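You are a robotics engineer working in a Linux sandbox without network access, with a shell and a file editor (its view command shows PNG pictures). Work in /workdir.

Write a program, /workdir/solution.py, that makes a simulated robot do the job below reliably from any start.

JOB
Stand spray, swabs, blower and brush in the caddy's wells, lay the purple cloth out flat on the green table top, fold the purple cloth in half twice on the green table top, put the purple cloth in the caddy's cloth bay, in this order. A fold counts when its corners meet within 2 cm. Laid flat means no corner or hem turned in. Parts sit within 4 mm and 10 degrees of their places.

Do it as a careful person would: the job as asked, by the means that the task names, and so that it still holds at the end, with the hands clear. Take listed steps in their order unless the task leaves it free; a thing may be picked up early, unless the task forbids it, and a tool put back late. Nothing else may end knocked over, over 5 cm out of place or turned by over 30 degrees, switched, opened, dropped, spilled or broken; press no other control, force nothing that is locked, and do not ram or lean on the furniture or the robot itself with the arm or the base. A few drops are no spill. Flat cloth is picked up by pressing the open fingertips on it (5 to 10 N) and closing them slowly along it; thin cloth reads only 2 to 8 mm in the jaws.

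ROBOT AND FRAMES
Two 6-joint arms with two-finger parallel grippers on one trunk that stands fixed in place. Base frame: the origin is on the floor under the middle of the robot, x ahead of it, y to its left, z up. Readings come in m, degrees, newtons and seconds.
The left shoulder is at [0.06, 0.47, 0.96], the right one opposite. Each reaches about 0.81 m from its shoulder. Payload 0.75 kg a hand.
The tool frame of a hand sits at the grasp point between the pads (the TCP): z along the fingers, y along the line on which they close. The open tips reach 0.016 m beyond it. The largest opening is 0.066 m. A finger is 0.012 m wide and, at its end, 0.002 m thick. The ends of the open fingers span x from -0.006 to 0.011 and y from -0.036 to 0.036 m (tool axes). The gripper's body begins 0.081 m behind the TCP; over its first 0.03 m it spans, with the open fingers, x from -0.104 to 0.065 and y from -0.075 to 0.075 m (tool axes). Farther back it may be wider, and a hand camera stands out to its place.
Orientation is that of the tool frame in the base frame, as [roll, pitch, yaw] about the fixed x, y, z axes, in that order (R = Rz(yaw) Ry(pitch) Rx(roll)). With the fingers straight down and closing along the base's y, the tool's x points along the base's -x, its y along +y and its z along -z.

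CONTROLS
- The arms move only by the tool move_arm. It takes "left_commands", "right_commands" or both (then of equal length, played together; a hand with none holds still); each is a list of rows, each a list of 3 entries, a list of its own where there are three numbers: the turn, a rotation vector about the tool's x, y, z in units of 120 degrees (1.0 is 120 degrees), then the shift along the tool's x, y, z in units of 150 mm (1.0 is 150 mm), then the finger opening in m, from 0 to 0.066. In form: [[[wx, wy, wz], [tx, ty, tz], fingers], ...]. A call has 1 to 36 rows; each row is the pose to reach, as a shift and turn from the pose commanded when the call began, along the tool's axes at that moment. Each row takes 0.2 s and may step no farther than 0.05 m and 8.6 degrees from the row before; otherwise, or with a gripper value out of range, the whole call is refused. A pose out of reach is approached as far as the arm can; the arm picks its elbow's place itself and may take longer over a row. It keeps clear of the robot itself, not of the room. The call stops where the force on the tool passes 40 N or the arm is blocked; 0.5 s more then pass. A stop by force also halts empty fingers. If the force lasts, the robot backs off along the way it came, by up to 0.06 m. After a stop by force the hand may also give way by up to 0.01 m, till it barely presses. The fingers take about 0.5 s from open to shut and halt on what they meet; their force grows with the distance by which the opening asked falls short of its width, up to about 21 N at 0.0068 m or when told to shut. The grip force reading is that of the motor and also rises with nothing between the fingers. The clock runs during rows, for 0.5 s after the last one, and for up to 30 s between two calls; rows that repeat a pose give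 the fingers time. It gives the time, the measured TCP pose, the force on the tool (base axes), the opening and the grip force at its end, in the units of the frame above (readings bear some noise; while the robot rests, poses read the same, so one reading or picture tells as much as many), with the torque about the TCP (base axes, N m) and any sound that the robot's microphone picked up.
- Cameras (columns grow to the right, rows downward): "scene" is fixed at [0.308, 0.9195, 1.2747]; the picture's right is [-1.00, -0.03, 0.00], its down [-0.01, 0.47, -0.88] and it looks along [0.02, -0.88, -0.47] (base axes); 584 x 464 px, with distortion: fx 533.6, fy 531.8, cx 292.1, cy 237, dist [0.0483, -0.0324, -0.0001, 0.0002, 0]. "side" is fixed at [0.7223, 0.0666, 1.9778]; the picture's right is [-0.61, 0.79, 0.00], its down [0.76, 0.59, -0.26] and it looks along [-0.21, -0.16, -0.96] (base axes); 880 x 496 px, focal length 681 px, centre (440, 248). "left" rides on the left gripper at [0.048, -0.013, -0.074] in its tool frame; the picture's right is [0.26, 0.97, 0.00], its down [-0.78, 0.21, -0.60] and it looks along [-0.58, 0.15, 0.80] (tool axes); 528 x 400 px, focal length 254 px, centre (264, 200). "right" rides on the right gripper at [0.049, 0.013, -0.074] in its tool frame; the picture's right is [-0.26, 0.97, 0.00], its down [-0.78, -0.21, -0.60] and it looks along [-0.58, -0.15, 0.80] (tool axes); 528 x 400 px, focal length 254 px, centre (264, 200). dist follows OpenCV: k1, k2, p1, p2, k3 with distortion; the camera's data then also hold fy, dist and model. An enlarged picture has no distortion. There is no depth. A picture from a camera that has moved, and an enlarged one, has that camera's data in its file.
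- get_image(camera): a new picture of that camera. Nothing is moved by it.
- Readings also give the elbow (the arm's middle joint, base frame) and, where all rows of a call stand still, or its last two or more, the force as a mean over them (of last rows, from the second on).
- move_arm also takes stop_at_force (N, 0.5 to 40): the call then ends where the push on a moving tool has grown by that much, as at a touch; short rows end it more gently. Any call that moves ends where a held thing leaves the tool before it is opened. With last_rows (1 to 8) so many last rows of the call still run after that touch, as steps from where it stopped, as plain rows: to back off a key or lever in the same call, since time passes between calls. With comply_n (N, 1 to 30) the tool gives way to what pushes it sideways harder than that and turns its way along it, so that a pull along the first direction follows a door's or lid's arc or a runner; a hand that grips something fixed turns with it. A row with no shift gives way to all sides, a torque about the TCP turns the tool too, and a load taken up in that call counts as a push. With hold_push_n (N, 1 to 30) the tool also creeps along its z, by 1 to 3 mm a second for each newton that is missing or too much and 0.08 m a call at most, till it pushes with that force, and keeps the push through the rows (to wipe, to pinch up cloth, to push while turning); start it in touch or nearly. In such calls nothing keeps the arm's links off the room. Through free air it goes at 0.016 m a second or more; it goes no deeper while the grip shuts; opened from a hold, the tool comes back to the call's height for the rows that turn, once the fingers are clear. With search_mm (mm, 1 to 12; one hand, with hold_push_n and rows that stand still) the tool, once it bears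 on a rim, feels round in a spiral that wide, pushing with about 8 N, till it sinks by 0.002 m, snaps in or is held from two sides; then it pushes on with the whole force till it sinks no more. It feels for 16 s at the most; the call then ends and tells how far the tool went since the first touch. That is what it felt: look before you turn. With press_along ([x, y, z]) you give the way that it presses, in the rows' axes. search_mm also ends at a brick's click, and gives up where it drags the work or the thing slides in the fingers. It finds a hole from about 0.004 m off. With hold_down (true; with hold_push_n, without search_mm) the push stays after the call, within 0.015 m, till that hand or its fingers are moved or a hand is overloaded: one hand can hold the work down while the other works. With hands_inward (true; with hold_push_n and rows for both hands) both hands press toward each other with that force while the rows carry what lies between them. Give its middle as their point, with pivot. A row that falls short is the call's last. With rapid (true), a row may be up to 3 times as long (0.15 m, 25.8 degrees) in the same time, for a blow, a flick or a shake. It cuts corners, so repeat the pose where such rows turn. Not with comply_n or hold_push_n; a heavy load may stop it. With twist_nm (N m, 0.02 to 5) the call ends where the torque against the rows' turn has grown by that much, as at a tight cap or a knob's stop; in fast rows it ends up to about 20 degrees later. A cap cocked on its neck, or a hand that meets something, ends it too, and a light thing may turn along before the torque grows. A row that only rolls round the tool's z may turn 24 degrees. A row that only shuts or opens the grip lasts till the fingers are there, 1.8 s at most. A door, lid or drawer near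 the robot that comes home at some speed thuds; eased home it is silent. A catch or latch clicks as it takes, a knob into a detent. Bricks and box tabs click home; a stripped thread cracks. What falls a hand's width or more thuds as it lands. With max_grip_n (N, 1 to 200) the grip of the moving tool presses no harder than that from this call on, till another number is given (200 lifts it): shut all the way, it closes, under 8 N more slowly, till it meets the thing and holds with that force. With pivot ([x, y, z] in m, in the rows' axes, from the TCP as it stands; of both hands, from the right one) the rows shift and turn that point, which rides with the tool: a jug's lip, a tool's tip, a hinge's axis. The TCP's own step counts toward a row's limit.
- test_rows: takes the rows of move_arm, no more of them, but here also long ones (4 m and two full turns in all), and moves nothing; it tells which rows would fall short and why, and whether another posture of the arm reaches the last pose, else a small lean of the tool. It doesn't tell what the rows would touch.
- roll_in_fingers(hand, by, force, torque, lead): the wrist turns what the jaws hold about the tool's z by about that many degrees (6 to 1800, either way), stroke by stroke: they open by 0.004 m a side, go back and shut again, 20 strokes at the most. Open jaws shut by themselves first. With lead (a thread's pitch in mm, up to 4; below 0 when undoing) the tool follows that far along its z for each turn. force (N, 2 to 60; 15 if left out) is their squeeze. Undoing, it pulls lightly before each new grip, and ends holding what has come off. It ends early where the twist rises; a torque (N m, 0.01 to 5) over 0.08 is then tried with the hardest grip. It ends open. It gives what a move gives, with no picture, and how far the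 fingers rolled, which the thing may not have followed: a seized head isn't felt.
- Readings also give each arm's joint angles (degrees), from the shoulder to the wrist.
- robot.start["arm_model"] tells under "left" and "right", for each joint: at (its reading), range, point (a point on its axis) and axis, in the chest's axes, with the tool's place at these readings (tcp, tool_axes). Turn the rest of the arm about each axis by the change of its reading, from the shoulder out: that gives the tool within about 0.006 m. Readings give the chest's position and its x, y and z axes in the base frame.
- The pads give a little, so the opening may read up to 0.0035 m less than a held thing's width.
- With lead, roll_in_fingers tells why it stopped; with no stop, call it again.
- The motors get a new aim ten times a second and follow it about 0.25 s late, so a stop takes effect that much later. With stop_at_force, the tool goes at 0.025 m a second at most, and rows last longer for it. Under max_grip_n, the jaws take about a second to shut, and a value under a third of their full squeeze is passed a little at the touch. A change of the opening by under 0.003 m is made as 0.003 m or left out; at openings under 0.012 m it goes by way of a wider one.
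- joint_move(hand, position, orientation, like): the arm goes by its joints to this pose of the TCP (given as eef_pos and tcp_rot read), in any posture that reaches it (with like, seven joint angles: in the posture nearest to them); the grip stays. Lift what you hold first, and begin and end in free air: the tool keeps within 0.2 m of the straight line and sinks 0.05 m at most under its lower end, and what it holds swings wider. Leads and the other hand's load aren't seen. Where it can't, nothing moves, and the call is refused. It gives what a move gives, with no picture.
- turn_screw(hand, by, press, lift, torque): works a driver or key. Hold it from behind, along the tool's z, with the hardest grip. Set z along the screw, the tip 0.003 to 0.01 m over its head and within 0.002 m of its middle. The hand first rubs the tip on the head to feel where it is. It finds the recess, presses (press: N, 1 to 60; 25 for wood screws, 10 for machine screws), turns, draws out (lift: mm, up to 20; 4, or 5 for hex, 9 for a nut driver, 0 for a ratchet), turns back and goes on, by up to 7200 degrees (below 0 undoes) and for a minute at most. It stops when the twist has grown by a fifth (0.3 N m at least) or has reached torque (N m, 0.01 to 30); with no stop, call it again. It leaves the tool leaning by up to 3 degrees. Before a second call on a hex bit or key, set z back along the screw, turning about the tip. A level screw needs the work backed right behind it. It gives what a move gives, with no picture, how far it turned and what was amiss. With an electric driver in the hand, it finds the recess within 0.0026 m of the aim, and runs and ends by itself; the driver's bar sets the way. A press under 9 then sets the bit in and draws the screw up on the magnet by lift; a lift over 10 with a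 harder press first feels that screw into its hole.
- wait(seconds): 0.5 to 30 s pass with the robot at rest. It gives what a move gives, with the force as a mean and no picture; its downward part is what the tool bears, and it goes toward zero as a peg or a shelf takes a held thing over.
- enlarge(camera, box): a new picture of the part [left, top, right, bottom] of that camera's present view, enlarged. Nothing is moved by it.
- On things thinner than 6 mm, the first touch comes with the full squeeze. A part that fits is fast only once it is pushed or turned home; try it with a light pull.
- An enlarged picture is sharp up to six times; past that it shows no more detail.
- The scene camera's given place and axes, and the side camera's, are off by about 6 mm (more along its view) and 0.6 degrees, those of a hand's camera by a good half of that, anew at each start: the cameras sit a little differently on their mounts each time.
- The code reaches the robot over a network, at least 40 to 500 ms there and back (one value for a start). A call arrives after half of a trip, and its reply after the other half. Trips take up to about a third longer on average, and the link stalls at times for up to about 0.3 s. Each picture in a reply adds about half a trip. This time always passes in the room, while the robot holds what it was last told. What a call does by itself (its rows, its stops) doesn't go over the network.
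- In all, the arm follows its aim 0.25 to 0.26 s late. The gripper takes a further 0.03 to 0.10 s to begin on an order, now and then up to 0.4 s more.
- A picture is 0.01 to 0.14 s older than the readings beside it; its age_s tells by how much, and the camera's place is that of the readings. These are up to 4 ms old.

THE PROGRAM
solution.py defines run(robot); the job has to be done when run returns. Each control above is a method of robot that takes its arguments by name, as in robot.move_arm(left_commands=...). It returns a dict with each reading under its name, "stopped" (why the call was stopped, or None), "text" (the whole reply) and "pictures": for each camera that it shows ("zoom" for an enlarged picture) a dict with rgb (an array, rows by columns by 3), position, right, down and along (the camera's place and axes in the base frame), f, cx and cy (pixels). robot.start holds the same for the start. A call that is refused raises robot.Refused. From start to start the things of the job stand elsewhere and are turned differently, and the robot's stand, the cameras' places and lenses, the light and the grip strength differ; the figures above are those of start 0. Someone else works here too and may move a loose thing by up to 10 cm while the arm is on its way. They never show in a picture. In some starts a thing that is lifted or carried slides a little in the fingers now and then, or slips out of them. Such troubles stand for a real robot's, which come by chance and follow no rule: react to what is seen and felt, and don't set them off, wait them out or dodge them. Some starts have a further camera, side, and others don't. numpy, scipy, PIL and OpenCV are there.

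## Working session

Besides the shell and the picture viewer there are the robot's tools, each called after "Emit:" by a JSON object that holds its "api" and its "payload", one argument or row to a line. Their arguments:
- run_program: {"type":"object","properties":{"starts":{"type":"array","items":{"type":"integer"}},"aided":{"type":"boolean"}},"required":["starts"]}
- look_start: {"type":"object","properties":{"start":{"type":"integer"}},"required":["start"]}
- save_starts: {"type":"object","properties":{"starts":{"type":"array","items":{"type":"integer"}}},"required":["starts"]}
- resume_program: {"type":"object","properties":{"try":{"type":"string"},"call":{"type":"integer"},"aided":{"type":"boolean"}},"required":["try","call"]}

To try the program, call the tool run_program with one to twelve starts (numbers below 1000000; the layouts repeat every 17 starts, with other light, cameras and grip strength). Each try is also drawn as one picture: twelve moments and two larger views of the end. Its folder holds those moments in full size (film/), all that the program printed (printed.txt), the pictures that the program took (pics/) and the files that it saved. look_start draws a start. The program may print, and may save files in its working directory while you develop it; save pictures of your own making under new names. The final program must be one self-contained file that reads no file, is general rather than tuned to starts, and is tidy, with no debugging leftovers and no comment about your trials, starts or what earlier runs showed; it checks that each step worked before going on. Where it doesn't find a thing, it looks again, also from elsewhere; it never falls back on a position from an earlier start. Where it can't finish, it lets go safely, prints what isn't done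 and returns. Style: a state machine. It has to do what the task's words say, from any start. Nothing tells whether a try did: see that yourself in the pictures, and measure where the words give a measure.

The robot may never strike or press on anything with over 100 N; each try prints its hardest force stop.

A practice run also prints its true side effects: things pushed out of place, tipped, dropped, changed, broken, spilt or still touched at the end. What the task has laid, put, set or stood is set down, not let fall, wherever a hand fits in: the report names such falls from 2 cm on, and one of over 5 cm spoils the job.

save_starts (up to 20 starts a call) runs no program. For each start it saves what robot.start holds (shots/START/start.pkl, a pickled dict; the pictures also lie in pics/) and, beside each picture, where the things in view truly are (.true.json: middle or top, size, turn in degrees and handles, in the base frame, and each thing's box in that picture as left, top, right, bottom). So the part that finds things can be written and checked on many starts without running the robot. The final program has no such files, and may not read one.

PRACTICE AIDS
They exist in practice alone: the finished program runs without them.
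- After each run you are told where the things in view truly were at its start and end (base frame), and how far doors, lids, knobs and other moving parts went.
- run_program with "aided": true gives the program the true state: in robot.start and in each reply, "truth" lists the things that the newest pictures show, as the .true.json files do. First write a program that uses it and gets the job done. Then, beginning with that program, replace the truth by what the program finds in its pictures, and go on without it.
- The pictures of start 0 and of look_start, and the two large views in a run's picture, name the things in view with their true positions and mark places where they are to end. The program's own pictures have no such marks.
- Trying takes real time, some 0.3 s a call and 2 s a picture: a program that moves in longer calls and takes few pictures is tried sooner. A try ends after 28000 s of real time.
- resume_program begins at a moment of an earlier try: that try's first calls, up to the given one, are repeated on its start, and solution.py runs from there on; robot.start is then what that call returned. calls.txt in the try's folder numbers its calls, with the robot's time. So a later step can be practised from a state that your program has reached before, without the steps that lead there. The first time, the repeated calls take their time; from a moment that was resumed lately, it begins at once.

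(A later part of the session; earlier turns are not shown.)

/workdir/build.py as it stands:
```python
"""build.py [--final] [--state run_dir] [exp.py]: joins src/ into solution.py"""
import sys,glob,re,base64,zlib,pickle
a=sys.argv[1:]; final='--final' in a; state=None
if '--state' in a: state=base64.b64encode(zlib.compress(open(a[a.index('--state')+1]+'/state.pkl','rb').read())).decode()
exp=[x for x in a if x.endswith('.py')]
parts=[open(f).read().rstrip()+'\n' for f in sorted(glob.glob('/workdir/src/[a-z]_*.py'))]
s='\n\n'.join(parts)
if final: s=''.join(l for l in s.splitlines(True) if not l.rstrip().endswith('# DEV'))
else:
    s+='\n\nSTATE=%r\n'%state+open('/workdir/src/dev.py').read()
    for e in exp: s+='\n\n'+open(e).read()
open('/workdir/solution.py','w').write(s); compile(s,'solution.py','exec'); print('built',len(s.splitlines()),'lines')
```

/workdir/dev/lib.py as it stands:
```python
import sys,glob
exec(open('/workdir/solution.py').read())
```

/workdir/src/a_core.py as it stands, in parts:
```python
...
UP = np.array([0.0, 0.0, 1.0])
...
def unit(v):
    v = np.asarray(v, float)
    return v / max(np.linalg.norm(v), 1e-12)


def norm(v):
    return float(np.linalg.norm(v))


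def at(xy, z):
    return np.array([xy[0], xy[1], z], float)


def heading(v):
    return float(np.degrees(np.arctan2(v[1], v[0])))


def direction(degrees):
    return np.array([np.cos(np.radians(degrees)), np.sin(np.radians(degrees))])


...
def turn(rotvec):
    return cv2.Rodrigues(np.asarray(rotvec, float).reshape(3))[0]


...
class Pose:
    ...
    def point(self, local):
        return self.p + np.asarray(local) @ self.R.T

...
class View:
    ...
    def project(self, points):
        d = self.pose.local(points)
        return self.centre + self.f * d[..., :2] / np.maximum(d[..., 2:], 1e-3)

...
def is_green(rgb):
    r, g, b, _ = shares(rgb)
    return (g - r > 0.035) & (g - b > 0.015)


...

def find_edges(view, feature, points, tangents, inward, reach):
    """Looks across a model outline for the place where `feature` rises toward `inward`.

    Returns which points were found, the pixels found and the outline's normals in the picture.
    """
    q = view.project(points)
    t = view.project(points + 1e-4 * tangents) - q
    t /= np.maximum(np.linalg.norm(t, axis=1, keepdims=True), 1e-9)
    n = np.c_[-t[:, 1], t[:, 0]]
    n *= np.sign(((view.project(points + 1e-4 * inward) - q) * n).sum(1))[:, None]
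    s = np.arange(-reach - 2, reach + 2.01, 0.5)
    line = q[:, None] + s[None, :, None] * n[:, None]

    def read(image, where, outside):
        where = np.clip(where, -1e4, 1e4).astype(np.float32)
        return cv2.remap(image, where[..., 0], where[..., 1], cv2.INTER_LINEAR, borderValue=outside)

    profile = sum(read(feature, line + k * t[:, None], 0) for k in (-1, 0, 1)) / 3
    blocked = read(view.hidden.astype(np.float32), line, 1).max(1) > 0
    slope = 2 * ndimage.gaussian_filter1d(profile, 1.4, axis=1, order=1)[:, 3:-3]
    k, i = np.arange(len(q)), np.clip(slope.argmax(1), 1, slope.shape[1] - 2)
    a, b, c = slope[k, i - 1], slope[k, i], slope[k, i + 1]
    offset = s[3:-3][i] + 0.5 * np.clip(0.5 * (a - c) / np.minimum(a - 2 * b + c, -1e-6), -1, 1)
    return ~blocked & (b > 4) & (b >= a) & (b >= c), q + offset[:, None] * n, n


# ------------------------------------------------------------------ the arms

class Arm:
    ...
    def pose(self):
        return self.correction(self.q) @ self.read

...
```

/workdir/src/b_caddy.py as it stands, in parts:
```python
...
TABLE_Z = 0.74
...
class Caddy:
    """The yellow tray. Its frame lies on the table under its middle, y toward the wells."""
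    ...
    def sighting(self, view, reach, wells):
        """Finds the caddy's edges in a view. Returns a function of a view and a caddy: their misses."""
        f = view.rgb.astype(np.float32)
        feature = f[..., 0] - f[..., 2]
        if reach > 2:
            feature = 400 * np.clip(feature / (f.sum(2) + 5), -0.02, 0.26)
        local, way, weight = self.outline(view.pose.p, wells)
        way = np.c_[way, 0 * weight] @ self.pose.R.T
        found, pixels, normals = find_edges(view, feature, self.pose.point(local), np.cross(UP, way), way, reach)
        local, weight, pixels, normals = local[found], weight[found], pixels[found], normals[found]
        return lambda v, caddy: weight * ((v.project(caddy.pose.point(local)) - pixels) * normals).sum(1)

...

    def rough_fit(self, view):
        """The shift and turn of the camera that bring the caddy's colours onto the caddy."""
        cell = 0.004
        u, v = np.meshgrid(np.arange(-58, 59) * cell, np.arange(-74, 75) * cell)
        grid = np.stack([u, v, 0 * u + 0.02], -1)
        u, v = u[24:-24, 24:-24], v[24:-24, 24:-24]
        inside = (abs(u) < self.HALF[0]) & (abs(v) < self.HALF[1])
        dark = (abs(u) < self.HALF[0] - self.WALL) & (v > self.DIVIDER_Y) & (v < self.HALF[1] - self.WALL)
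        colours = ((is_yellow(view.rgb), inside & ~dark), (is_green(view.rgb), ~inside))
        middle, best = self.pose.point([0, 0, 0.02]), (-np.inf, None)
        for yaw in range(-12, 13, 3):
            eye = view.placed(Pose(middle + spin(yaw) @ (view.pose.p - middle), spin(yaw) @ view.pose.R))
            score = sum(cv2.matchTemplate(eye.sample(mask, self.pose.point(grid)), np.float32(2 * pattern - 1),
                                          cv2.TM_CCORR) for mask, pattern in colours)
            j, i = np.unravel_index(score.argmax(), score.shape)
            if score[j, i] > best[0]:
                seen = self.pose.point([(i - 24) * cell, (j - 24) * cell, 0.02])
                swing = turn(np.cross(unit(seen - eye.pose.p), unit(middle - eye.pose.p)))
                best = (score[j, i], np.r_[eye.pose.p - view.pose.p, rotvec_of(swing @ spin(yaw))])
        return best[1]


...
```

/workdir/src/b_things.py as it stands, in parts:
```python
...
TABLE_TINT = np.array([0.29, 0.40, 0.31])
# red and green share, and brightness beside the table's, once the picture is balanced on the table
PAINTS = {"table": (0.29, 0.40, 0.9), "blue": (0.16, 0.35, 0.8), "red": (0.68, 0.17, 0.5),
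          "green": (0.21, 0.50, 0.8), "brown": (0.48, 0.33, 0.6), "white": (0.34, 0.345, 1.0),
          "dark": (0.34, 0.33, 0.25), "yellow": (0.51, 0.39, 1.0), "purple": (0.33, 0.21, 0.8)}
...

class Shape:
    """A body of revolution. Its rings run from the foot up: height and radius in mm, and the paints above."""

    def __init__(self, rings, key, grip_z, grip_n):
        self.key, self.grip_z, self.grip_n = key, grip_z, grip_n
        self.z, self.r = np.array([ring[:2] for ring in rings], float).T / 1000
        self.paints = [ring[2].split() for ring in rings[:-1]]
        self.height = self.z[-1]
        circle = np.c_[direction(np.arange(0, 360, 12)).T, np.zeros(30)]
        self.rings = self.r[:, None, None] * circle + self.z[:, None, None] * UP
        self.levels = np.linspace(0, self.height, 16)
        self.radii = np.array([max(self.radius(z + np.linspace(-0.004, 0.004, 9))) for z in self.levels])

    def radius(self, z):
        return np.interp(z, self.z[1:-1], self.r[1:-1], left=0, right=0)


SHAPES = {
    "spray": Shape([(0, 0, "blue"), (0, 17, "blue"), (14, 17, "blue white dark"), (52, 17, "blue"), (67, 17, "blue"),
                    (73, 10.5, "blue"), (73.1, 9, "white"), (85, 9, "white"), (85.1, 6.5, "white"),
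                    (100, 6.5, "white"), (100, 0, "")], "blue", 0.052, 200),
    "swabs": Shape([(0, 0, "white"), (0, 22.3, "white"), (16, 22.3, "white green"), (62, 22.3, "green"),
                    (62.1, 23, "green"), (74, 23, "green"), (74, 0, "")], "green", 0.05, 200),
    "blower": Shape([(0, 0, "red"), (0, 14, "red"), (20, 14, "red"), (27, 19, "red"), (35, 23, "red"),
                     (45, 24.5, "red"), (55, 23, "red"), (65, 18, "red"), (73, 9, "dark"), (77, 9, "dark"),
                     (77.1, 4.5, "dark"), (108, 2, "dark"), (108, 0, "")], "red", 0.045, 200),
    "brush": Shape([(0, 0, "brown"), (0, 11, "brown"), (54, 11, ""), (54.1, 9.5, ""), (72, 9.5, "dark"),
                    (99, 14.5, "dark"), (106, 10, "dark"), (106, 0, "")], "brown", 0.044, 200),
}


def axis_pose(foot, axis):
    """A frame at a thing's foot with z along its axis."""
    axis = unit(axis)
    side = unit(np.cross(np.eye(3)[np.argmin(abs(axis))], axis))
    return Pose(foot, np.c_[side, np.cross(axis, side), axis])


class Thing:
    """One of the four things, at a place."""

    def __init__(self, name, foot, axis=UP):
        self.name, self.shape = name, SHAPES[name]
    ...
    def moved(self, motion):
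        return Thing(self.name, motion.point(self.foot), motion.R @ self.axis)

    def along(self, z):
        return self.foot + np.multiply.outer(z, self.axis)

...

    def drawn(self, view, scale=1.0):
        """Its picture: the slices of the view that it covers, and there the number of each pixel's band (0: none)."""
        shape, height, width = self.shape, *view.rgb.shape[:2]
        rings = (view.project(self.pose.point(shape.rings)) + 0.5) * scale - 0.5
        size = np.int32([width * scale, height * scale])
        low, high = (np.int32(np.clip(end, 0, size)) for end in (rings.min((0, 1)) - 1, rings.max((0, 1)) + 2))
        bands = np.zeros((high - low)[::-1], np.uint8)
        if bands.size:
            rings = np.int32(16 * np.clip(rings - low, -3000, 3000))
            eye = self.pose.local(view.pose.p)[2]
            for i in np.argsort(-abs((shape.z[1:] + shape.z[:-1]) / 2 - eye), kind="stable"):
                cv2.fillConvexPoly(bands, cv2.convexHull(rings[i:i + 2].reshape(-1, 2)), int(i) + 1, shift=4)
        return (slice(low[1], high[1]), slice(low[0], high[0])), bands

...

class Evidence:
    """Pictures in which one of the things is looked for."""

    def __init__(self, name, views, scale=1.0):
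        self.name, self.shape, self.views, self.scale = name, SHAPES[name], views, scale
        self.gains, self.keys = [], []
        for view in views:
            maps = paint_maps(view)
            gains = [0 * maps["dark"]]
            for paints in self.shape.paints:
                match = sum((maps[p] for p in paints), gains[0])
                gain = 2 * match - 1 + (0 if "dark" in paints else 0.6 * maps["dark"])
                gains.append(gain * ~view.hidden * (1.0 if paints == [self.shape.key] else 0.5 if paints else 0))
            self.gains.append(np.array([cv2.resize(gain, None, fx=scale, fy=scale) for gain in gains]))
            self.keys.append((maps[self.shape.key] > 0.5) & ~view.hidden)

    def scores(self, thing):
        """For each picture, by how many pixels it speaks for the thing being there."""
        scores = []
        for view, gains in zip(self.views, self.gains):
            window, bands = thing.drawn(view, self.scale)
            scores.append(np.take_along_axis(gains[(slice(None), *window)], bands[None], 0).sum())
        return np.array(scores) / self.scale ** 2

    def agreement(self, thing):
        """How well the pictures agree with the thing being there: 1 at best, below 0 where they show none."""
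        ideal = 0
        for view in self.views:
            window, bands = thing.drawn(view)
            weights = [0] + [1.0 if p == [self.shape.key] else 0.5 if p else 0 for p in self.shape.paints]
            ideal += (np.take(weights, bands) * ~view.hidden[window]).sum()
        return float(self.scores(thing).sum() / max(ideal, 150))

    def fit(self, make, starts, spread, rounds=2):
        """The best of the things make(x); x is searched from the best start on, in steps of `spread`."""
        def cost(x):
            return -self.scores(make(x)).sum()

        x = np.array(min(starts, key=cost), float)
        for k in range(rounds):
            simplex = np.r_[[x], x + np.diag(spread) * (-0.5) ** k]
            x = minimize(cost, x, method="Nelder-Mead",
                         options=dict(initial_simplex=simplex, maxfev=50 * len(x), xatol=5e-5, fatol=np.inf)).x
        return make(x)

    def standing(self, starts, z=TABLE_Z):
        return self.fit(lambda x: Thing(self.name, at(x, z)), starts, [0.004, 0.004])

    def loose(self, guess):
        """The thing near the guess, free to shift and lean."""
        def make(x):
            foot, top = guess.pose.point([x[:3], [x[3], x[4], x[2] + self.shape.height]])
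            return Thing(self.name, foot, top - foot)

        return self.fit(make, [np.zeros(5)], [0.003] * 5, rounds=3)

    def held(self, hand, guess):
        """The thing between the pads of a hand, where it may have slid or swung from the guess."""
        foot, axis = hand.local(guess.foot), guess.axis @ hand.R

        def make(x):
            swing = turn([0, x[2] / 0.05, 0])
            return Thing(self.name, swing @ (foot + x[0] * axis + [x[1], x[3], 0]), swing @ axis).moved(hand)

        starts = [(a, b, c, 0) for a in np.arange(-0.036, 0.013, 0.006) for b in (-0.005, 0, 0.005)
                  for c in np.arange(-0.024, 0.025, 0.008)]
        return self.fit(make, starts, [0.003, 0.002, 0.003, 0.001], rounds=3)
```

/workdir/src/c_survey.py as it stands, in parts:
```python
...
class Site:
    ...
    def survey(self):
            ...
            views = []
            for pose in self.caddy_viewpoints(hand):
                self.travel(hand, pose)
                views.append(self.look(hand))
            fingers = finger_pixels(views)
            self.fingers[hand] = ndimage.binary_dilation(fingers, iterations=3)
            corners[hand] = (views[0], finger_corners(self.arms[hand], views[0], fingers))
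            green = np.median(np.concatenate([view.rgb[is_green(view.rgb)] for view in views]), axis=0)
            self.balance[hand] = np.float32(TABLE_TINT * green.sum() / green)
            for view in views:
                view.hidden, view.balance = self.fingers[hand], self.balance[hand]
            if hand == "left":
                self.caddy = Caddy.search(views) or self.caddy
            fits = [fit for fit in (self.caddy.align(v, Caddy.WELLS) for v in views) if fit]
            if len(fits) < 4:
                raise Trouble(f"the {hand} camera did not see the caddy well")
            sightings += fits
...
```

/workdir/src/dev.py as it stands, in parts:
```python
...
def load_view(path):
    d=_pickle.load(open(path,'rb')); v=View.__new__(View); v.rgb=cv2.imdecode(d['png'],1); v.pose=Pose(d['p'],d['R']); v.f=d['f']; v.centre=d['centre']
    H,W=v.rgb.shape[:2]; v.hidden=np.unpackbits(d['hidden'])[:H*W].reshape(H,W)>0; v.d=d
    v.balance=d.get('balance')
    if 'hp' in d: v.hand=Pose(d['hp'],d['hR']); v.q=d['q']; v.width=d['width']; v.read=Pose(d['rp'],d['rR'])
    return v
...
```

View /workdir/dev/m.png

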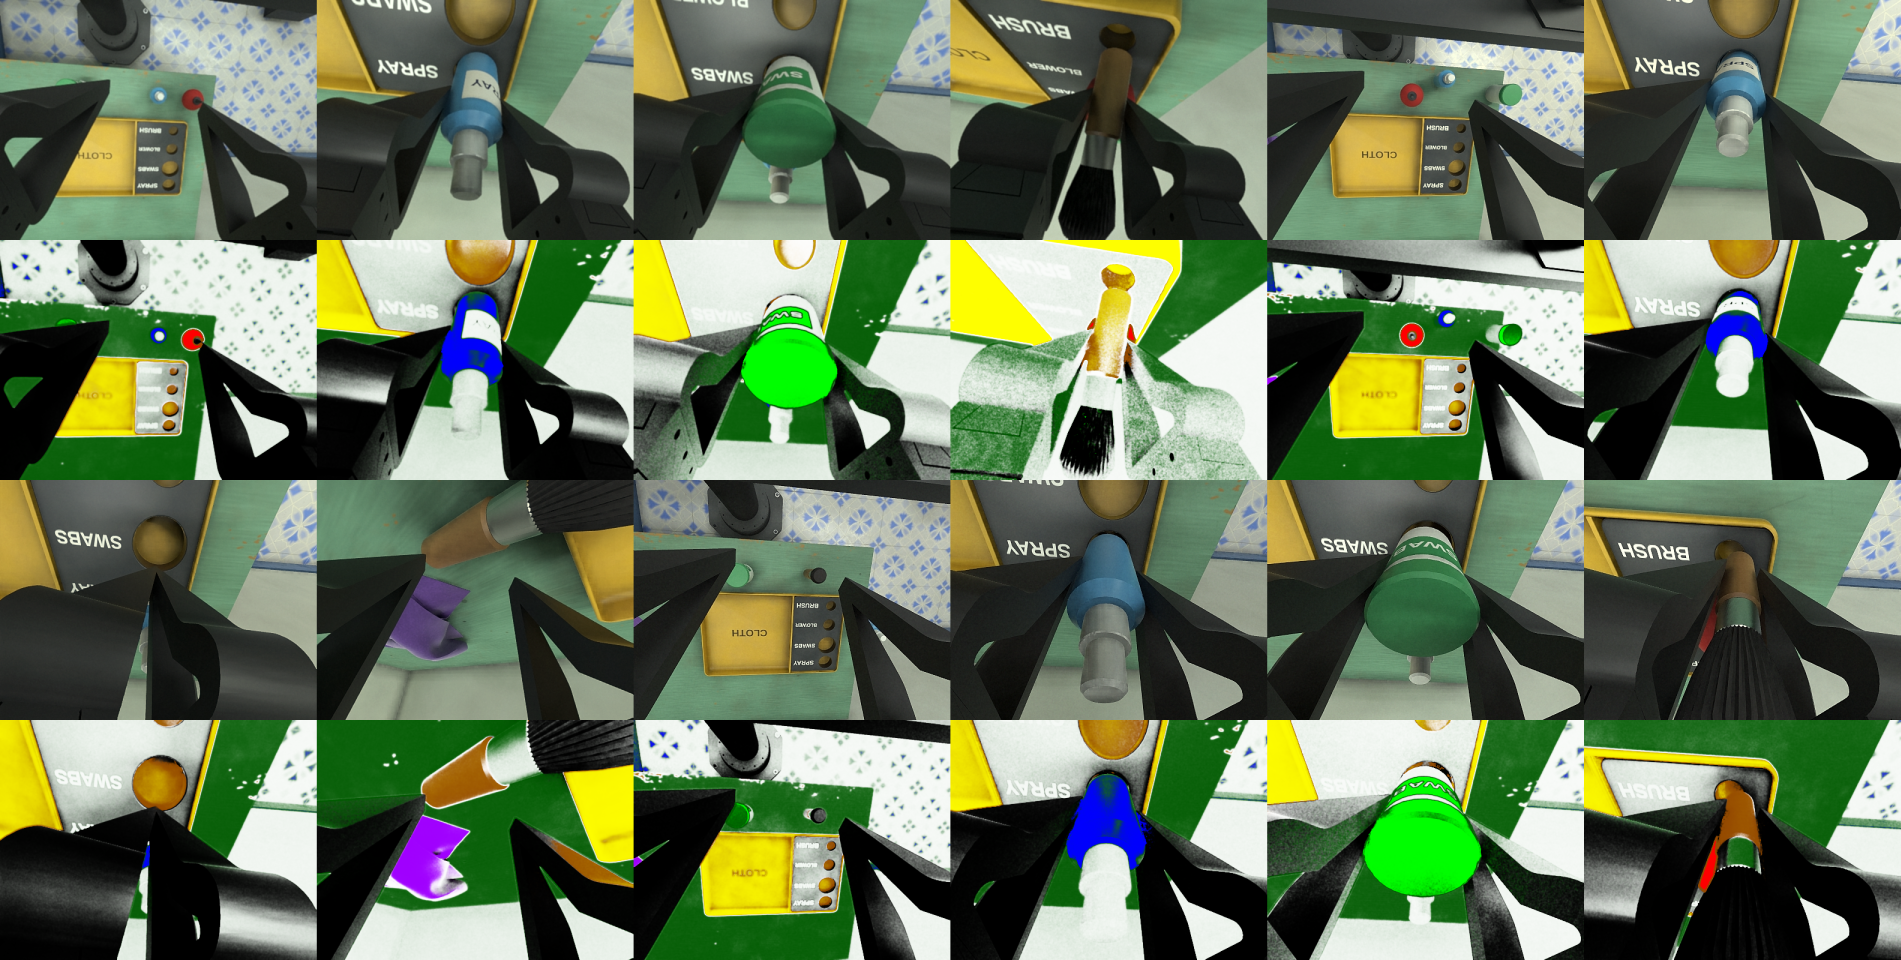

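```bash
cd /workdir; cat > dev/it2.py <<'E'
exec(open('/workdir/dev/lib.py').read())
TN={'spray':'blue spray bottle','swabs':'white swab pot','blower':'red dust blower','brush':'dusting brush'}
def truth(v,n):
    t=v.d['truth'][TN[n]]; c=np.array(v.d['truth']['yellow cleaning caddy']['centre']); 
    return Thing(n,Caddy(*v.d['caddy']).pose.point(np.array(t['centre'])-[0,0,SHAPES[n].height/2]-[c[0],c[1],.74]))
if __name__=='__main__':
  for s in (8,12,4):
    fs=sorted(glob.glob(f'/workdir/runs/023_start{s}/v*.pkl')); o=[]
    for f in fs:
        v=load_view(f)
        if v.d['arm']!='left': continue
        g=is_green(v.rgb)&(v.rgb.max(2)>60); o.append(int(np.median(v.rgb[g].sum(1))) if g.any() else 0)
    print(s,o)
    for n in SHAPES:
      for tag in ('hover','around'):
        v=load_view(glob.glob(f'/workdir/runs/023_start{s}/*{n}_{tag}.pkl')[0]); th=truth(v,n); w,b=th.drawn(v); f=(v.rgb*v.balance+2)[w]
        out=''
        for p in {tuple(p) for p in th.shape.paints if len(p)==1}:
            m=np.isin(b,[i+1 for i,q in enumerate(th.shape.paints) if tuple(q)==p]); m=ndimage.binary_erosion(m,iterations=3)
            if m.sum()>20:
                x=f[m]; t=x.sum(1); out+=' %s r%s g%s v%s'%(p[0],*[np.percentile(a,[15,50,85]).round(2) for a in (x[:,0]/t,x[:,1]/t,t/np.median(o))])
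        print('  ',n,tag,out)
E
python3 dev/it2.py
```

```text
8 [372, 398, 378, 390, 418, 404, 443, 397, 407, 414, 408, 424, 308, 307, 357, 334, 396, 372, 328, 343, 331, 355, 391, 459, 368, 319, 383, 352, 405, 409, 404, 366, 369, 329, 424]
   spray hover  blue r[0.2  0.2  0.22] g[0.36 0.36 0.37] v[0.97 1.13 1.22] white r[0.32 0.33 0.33] g[0.35 0.35 0.35] v[1.43 1.56 1.9 ]
   spray around  blue r[0.2  0.21 0.25] g[0.35 0.36 0.36] v[0.69 0.83 1.15] white r[0.32 0.33 0.33] g[0.35 0.35 0.36] v[0.76 0.95 1.19]
   swabs hover  green r[0.23 0.24 0.25] g[0.45 0.47 0.48] v[0.7  0.76 0.86]
   swabs around  green r[0.21 0.22 0.23] g[0.48 0.49 0.5 ] v[0.53 0.56 0.61] white r[0.31 0.32 0.32] g[0.36 0.36 0.37] v[0.83 1.04 1.09]
   blower hover  red r[0.58 0.6  0.61] g[0.21 0.21 0.22] v[0.73 0.76 0.8 ] dark r[0.32 0.33 0.45] g[0.28 0.34 0.35] v[0.46 0.55 0.75]
   blower around  red r[0.57 0.6  0.61] g[0.21 0.21 0.22] v[0.51 0.65 0.73] dark r[0.31 0.32 0.33] g[0.34 0.35 0.36] v[0.31 0.37 0.57]
   brush hover  dark r[0.33 0.34 0.34] g[0.34 0.35 0.36] v[0.24 0.32 0.48]
   brush around  brown r[0.34 0.42 0.43] g[0.36 0.37 0.39] v[0.43 0.49 0.55] dark r[0.31 0.33 0.35] g[0.35 0.37 0.4 ] v[0.05 0.08 0.14]
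12 [331, 388, 348, 357, 388, 358, 395, 371, 378, 373, 379, 343, 341, 330, 379, 348, 340, 385, 363, 359, 363, 395, 398, 423, 344, 354, 402, 347, 365, 404, 316, 338, 365, 343, 379]
   spray hover  blue r[0.19 0.2  0.22] g[0.36 0.36 0.36] v[1.02 1.18 1.24] white r[0.33 0.33 0.34] g[0.35 0.35 0.35] v[1.46 1.78 1.98]
   spray around  blue r[0.2  0.21 0.23] g[0.35 0.36 0.36] v[0.85 1.1  1.31] white r[0.33 0.33 0.34] g[0.35 0.35 0.35] v[1.14 1.43 1.62]
   swabs hover  green r[0.22 0.23 0.24] g[0.47 0.48 0.49] v[0.86 0.93 1.  ]
   swabs around  green r[0.29 0.29 0.29] g[0.4 0.4 0.4] v[0.97 0.99 1.02]
   blower hover  red r[0.44 0.6  0.61] g[0.21 0.21 0.3 ] v[0.64 0.81 0.88] dark r[0.32 0.34 0.61] g[0.21 0.34 0.35] v[0.45 0.54 0.79]
   blower around  red r[0.56 0.61 0.62] g[0.2  0.21 0.23] v[0.54 0.67 0.75] dark r[0.31 0.39 0.48] g[0.34 0.35 0.39] v[0.33 0.45 1.11]
   brush hover  brown r[0.29 0.29 0.3 ] g[0.39 0.4  0.4 ] v[0.77 0.79 0.83] dark r[0.29 0.34 0.35] g[0.34 0.35 0.4 ] v[0.4  0.49 1.13]
   brush around  brown r[0.28 0.3  0.32] g[0.37 0.39 0.4 ] v[0.32 0.65 0.76] dark r[0.29 0.29 0.35] g[0.36 0.4  0.4 ] v[0.2  0.68 1.  ]
4 [334, 375, 345, 383, 357, 362, 359, 374, 382, 352, 354, 329, 326, 341, 317, 322, 338, 343, 311, 293, 315, 325, 365, 356, 357, 347, 331, 314, 340, 386, 329, 335, 369, 345, 358]
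   spray hover  blue r[0.2  0.2  0.21] g[0.36 0.36 0.36] v[0.89 1.1  1.18] white r[0.33 0.33 0.33] g[0.35 0.35 0.35] v[1.3  1.65 1.74]
   spray around  blue r[0.2  0.21 0.22] g[0.35 0.36 0.36] v[0.81 1.02 1.23] white r[0.33 0.33 0.33] g[0.35 0.35 0.35] v[1.04 1.31 1.49]
   swabs hover  green r[0.22 0.23 0.24] g[0.46 0.47 0.49] v[0.76 0.85 0.96]
   swabs around  green r[0.21 0.22 0.23] g[0.47 0.49 0.49] v[0.59 0.64 0.7 ] white r[0.3  0.3  0.31] g[0.37 0.39 0.39] v[0.55 0.64 0.87]
   blower hover  red r[0.59 0.61 0.62] g[0.2  0.21 0.22] v[0.57 0.62 0.66] dark r[0.32 0.33 0.44] g[0.29 0.34 0.35] v[0.33 0.4  0.52]
   blower around  red r[0.58 0.6  0.62] g[0.2  0.21 0.22] v[0.48 0.56 0.64] dark r[0.31 0.33 0.34] g[0.33 0.35 0.36] v[0.27 0.31 0.49]
   brush hover  brown r[0.29 0.3  0.41] g[0.36 0.39 0.4 ] v[0.77 0.82 0.89] dark r[0.3  0.34 0.35] g[0.34 0.34 0.39] v[0.43 0.55 0.89]
   brush around  brown r[0.29 0.39 0.44] g[0.35 0.37 0.4 ] v[0.68 0.76 0.89] dark r[0.33 0.34 0.35] g[0.34 0.35 0.35] v[0.29 0.35 0.63]
```

```bash
cd /workdir; python3 - <<'E'
p='/workdir/src/a_core.py'; s=open(p).read()
a=s.index('def find_edges'); b=s.index('# ------------------------------------------------------------------ the arms')
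s=s[:a]+'''class Probes:
    """Short lines in a picture, across the points of a model's outline."""

    def __init__(self, view, points, tangents, inward, reach):
        self.q = view.project(points)
        self.t = view.project(points + 1e-4 * tangents) - self.q
        self.t /= np.maximum(np.linalg.norm(self.t, axis=1, keepdims=True), 1e-9)
        n = np.c_[-self.t[:, 1], self.t[:, 0]]
        self.normals = n * np.sign(((view.project(points + 1e-4 * inward) - self.q) * n).sum(1))[:, None]
        self.s = np.arange(-reach - 2, reach + 2.01, 0.5)
        self.free = self.read(np.float32(view.hidden), 0, 1).max(1) == 0

    def read(self, image, aside=0, outside=0):
        where = (self.q + aside * self.t)[:, None] + self.s[:, None] * self.normals[:, None]
        where = np.clip(where, -1e4, 1e4).astype(np.float32)
        return cv2.remap(image, where[..., 0], where[..., 1], cv2.INTER_LINEAR, borderValue=outside)

    def slope(self, image):
        """How the image rises inward along each line, per pixel."""
        profile = sum(self.read(image, aside) for aside in (-1, 0, 1)) / 3
        return 2 * ndimage.gaussian_filter1d(profile, 1.4, axis=1, order=1)

    def edges(self, strength, least, weight=1.0):
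        """Which lines have a peak of strength, and the pixels of these peaks."""
        k, i = np.arange(len(self.q)), np.clip(3 + (strength * weight)[:, 3:-3].argmax(1), 4, len(self.s) - 5)
        a, b, c = strength[k, i - 1], strength[k, i], strength[k, i + 1]
        offset = self.s[i] + 0.5 * np.clip(0.5 * (a - c) / np.minimum(a - 2 * b + c, -1e-6), -1, 1)
        return self.free & (b > least) & (b >= a) & (b >= c), self.q + offset[:, None] * self.normals


'''+s[b:]
open(p,'w').write(s)
p='/workdir/src/b_caddy.py'; s=open(p).read()
s=s.replace('''        found, pixels, normals = find_edges(view, feature, self.pose.point(local), np.cross(UP, way), way, reach)
        local, weight, pixels, normals = local[found], weight[found], pixels[found], normals[found]
''','''        probes = Probes(view, self.pose.point(local), np.cross(UP, way), way, reach)
        found, pixels = probes.edges(probes.slope(feature), 4)
        local, weight, pixels, normals = local[found], weight[found], pixels[found], probes.normals[found]
''')
s=s.replace('''    def rough_fit(self''','''    def refit(self, view, wells):
        """The caddy shifted on the table until its edges fit the view, or None."""
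        caddy, stiffness = self, np.array([100, 100, 60])
        for reach in (12, 7, 4, 2):
            misses = caddy.sighting(view, reach, wells)
            if len(misses(view, caddy)) < 20:
                return None
            caddy = Caddy(*least_squares(lambda x: np.r_[misses(view, Caddy(*x)), stiffness * (x - self.place)],
                                         caddy.place, loss="soft_l1", f_scale=reach / 6, x_scale=0.01).x)
        return caddy if np.median(abs(misses(view, caddy))) < 0.8 else None

    def rough_fit(self''')
open(p,'w').write(s)
p='/workdir/src/c_survey.py'; s=open(p).read()
s=s.replace("np.float32(TABLE_TINT * green.sum() / green)","np.float32(TABLE_TINT / green)")
open(p,'w').write(s)
p='/workdir/src/b_things.py'; s=open(p).read()
a=s.index('PAINTS = {'); b=s.index('class Shape')
s=s[:a]+'''PAINTS = {"table": (0.29, 0.40, 0.9), "blue": (0.215, 0.36, 0.95), "red": (0.6, 0.21, 0.6),
          "green": (0.225, 0.48, 0.7), "brown": (0.43, 0.355, 0.55), "white": (0.325, 0.355, 1.15),
          "dark": (0.33, 0.35, 0.3), "yellow": (0.48, 0.4, 1.0), "purple": (0.33, 0.24, 0.8)}


def paint_maps(view):
    """For each paint, how far every pixel of the view is of that paint (0 to 1)."""
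    f = cv2.GaussianBlur(view.rgb.astype(np.float32), (0, 0), 0.7) * view.balance + 0.005
    total = f.sum(2)
    red, green, light = f[..., 0] / total, f[..., 1] / total, np.log(np.maximum(total, 0.25))
    trust = np.clip(total / 0.35, 0, 1) ** 2
    misses = np.array([trust * (((red - r) / 0.028) ** 2 + ((green - g) / 0.02) ** 2) + ((light - np.log(v)) / 0.3) ** 2
                       for r, g, v in PAINTS.values()], np.float32)
    odds = np.exp(0.5 * np.maximum(misses.min(0) - misses, -30))
    return dict(zip(PAINTS, odds / odds.sum(0)))


'''+s[b:]
s=s.replace('''right=0)

''','''right=0)

    def outline(self, eye):
        """Its edges as seen from `eye`, in its own frame: points, tangents, ways onto it, bands."""
        dz, dr, parts = np.diff(self.z), np.diff(self.r), []
        out, facing = norm(eye[:2]), heading(eye)
        level = dz * self.r[:-1] + dr * (eye[2] - self.z[:-1])
        for i in range(len(dz)):
            if dz[i] > 0.002 and abs(level[i]) < dz[i] * out:
                shares = np.arange(0.001, dz[i], 0.002)[:, None] / dz[i]
                for sign in (-1, 1):
                    way = at(direction(facing + sign * np.degrees(np.arccos(level[i] / dz[i] / out))), 0)
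                    parts += [(self.r[i] * way + self.z[i] * UP + share * (dr[i] * way + dz[i] * UP),
                               unit(dr[i] * way + dz[i] * UP), -way, i) for share in shares]
            for angle in np.arange(0, 360, 0.14 / self.r[i]) if i else ():
                way = at(direction(facing + angle), 0)
                below, above = dz[i - 1:i + 1] * out * np.cos(np.radians(angle)) > level[i - 1:i + 1]
                if below != above or (above and self.paints[i - 1] != self.paints[i] and self.plain[i - 1:i + 1].all()):
                    band = i if above and not (below and self.paints[i - 1] == [self.key]) else i - 1
                    onto = unit(dr[band] * way + dz[band] * UP) * (1 if band == i else -1)
                    parts.append((self.r[i] * way + self.z[i] * UP, np.cross(UP, way), onto, band))
        points, tangents, inward, bands = map(np.array, zip(*parts))
        sight = (eye - points) / np.linalg.norm(eye - points, axis=1, keepdims=True)
        ray = points[:, None] + np.arange(0.002, 0.11, 0.002)[:, None] * sight[:, None]
        seen = (np.hypot(ray[..., 0], ray[..., 1]) > self.radius(ray[..., 2]) - 0.0003).all(1)
        return points[seen], tangents[seen], inward[seen], bands[seen]

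''')
s=s.replace('''        self.height = self.z[-1]
''','''        self.plain = np.array([len(paints) < 2 for paints in self.paints])
        self.weights = np.array([1.0 if paints == [key] else 0.5 if paints else 0.0 for paints in self.paints])
        self.height = self.z[-1]
''')
a=s.index('class Evidence')
s=s[:a]+'''class Evidence:
    """Pictures in which one of the things is looked for."""

    def __init__(self, name, views):
        self.name, self.shape, self.views = name, SHAPES[name], views
        self.matches, self.gains, self.keys = [], [], []
        for view in views:
            maps = paint_maps(view)
            matches = [sum((maps[p] for p in paints), 0 * maps["dark"]) for paints in self.shape.paints]
            gains = [weight * (2 * match - 1 + ("dark" not in paints) * 0.6 * maps["dark"]) * ~view.hidden
                     for match, paints, weight in zip(matches, self.shape.paints, self.shape.weights)]
            self.matches.append(matches)
            self.gains.append(np.array([0 * gains[0]] + gains, np.float32))
            self.keys.append((maps[self.shape.key] > 0.5) & ~view.hidden)

    def score(self, thing):
        """By how many pixels the pictures speak for the thing being there."""
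        drawings = [thing.drawn(view) for view in self.views]
        return float(sum(np.take_along_axis(gains[(slice(None), *window)], bands[None], 0).sum()
                         for gains, (window, bands) in zip(self.gains, drawings)))

    def agreement(self, thing):
        """How well the pictures agree with the thing being there: 1 at best, below 0 where they show none."""
        drawings = [thing.drawn(view) for view in self.views]
        ideal = sum((np.r_[0, self.shape.weights][bands] * ~view.hidden[window]).sum()
                    for view, (window, bands) in zip(self.views, drawings))
        return self.score(thing) / max(ideal, 150)

    def sighting(self, k, thing, reach):
        """Finds the thing's edges in one view. Returns a function of a thing: its misses."""
        view = self.views[k]
        local, tangents, inward, bands = self.shape.outline(thing.pose.local(view.pose.p))
        probes = Probes(view, thing.pose.point(local), tangents @ thing.pose.R.T, inward @ thing.pose.R.T, reach)
        strength = np.linalg.norm(probes.slope(np.sqrt(view.rgb * view.balance + np.float32(0.02))), axis=2)
        match = np.array([probes.read(m) for m in self.matches[k]])[bands, np.arange(len(bands))]
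        within = np.roll(match, -4, 1)
        found, pixels = probes.edges(strength, 0.008, (0.1 + within) * (1.3 - np.roll(match, 4, 1)))
        found &= within[:, len(probes.s) // 2:].max(1) > 0.3
        local, pixels, normals, was = local[found], pixels[found], probes.normals[found], thing.pose
        return lambda t: ((view.project(t.foot + local @ was.R.T @ turn(np.cross(was.R[:, 2], t.axis)).T)
                           - pixels) * normals).sum(1)

    def fit(self, make, starts, spread):
        """The best of the things make(x): x is found by paint from the best start on, then by edges."""
        def cost(x):
            return -self.score(make(x))

        x, spread = np.array(min(starts, key=cost), float), np.array(spread)
        x = minimize(cost, x, method="Nelder-Mead", options=dict(
            initial_simplex=np.r_[[x], x + np.diag(spread)], maxfev=50 * len(x), xatol=2e-4, fatol=np.inf)).x
        for reach in (6, 4, 2.5, 1.5):
            misses, was = [self.sighting(k, make(x), reach) for k in range(len(self.views))], x
            x = least_squares(lambda y: np.concatenate([m(make(y)) for m in misses] + [2 * (y - was) / spread]), x,
                              loss="cauchy", f_scale=reach / 3, x_scale=spread, max_nfev=20).x
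        self.misses = np.concatenate([m(make(x)) for m in misses])
        return make(x)

    def standing(self, starts, z=TABLE_Z):
        return self.fit(lambda x: Thing(self.name, at(x, z)), starts, [0.004, 0.004])

    def loose(self, guess):
        """The thing near the guess, free to shift and lean."""
        def make(x):
            foot, top = guess.pose.point([x[:3], [x[3], x[4], x[2] + self.shape.height]])
            return Thing(self.name, foot, top - foot)

        return self.fit(make, [np.zeros(5)], [0.003] * 5)

    def held(self, hand, guess):
        """The thing between the pads of a hand, where it may have slid or swung from the guess."""
        foot, axis = hand.local(guess.foot), guess.axis @ hand.R

        def make(x):
            swing = turn([x[4], x[2], 0])
            return Thing(self.name, swing @ (foot + x[0] * axis + [x[1], x[3], 0]), swing @ axis).moved(hand)

        starts = [(a, b, c, 0, 0) for a in np.arange(-0.036, 0.013, 0.006) for b in (-0.005, 0, 0.005)
                  for c in np.arange(-0.48, 0.5, 0.12)]
        return self.fit(make, starts, [0.003, 0.002, 0.05, 0.0007, 0.01])
'''
s=s.replace("def drawn(self, view, scale=1.0):","def drawn(self, view):").replace('''        shape, height, width = self.shape, *view.rgb.shape[:2]
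        rings = (view.project(self.pose.point(shape.rings)) + 0.5) * scale - 0.5
        size = np.int32([width * scale, height * scale])
''','''        shape, size = self.shape, view.rgb.shape[1::-1]
        rings = view.project(self.pose.point(shape.rings))
''')
s=s.replace('(0.052, 200)','x').replace('"blue", 0.052, 200','"blue", 0.044, 200').replace('"green", 0.05, 200','"green", 0.044, 200')
open(p,'w').write(s)
E
python3 build.py exp/i1.py
cat > dev/it3.py <<'E'
__name__='x'; exec(open('/workdir/dev/it2.py').read())
import time
def lv(f):
    v=load_view(f)
    if v.balance.mean()>.5: v.balance=np.float32(v.balance/365)
    return v
def overlay(v,th,zoom=2.2,size=420):
    P=th.shape.outline(th.pose.local(v.pose.p))[0]; q=v.project(th.pose.point(P)); c=(np.clip(q,0,[528,400]).min(0)+np.clip(q,0,[528,400]).max(0))/2
    zoom=min(6,size/(np.ptp(np.clip(q,0,[528,400]),axis=0).max()+24))
    im=cv2.warpAffine(np.clip(v.rgb*v.balance*500,0,255).astype('u1'),np.array([[zoom,0,size/2-zoom*c[0]],[0,zoom,size/2-zoom*c[1]]]),(size,size),flags=cv2.INTER_CUBIC)
    for p in (q-c)*zoom+size/2: cv2.circle(im,tuple(int(t) for t in np.clip(p,-9,999).round()),1,(255,255,0),-1)
    return im
def mont(ims,cols):
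    while len(ims)%cols: ims.append(0*ims[0])
    cv2.imwrite('/workdir/dev/m.png',np.vstack([np.hstack(ims[i:i+cols]) for i in range(0,len(ims),cols)])[...,::-1])
E
cat > dev/it4.py <<'E'
exec(open('/workdir/dev/it3.py').read())
ims=[]
for s in (8,4):
  for tag in ('around','above'):
    for n in SHAPES:
        v=lv(glob.glob(f'/workdir/runs/023_start{s}/*{n}_{tag}.pkl')[0]); th=truth(v,n); t0=time.time(); ev=Evidence(n,[v])
        f=ev.standing([th.foot[:2]]) if tag=='around' else ev.held(v.hand,Thing(n,v.hand.p-[0,0,{'spray':.052,'swabs':.05}.get(n,.045)]))
        print(s,tag,n,((f.foot-th.foot)*1e3).round(1),'tilt %.1f agree %.2f n %d med %.2f t %.1f'%(f.tilt,ev.agreement(f),len(ev.misses),np.median(abs(ev.misses)),time.time()-t0),(v.hand.local(f.along(.045))*1e3).round(1)); ims.append(overlay(v,f))
mont(ims,4)
E
python3 dev/it4.py
```

```text
built 1249 lines
8 around spray [1.3 0.8 0. ] tilt 0.0 agree 0.75 n 110 med 0.43 t 0.1 [2.7 1.5 6.7]
8 around swabs [-0.7 -1.8  0. ] tilt 0.0 agree 0.79 n 81 med 0.30 t 0.1 [ 1.7 -2.8  4.2]
8 around blower [-3.6 -1.3  0. ] tilt 0.0 agree 0.88 n 93 med 0.75 t 0.1 [ 5.2 -3.  -1.4]
8 around brush [-0.1 -4.4  0. ] tilt 0.0 agree 0.87 n 49 med 0.36 t 0.1 [-0.  -1.3 -0. ]
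8 above spray [ 0.4 -0.5 -0.3] tilt 0.5 agree 0.75 n 110 med 0.33 t 0.2 [ 3.  -0.1  6.9]
8 above swabs [-6.6  0.4  0.2] tilt 6.0 agree 0.85 n 73 med 0.52 t 0.2 [3.8 0.4 4.8]
8 above blower [-2.6 -3.3  0.7] tilt 1.2 agree 0.89 n 82 med 0.59 t 0.3 [ 4.7 -0.4 -2.3]
8 above brush [-0.3 -1.5  1.1] tilt 1.3 agree 0.85 n 80 med 0.47 t 0.2 [-1.7 -0.3 -3.9]
4 around spray [ 0.1 -0.2  0. ] tilt 0.0 agree 0.92 n 123 med 0.26 t 0.1 [ 1.6 -0.3  4.8]
4 around swabs [ 1.6 -0.4  0. ] tilt 0.0 agree 0.90 n 101 med 0.48 t 0.1 [0.7 0.9 4.7]
4 around blower [-0.7 -2.3  0. ] tilt 0.0 agree 0.96 n 86 med 0.51 t 0.1 [ 0.1 -0.8 -1. ]
4 around brush [-16.7  10.5   0. ] tilt 0.0 agree 0.32 n 15 med 0.58 t 0.1 [21.6 -0.7 -1.6]
4 above spray [-9.8  2.4  2.1] tilt 6.5 agree 0.80 n 48 med 0.58 t 0.3 [ 6.7 -0.7  2.3]
4 above swabs [ 0.4  0.8 -0.7] tilt 0.2 agree 0.93 n 108 med 0.40 t 0.2 [ 0.2 -0.3  4.9]
4 above blower [-2.3 -2.2  0.1] tilt 1.0 agree 0.96 n 105 med 0.56 t 0.3 [ 0.4 -0.5 -1.9]
4 above brush [-4.7 -9.7 10.3] tilt 15.6 agree 0.73 n 35 med 0.40 t 0.4 [ 10.9  -4.5 -11. ]
```

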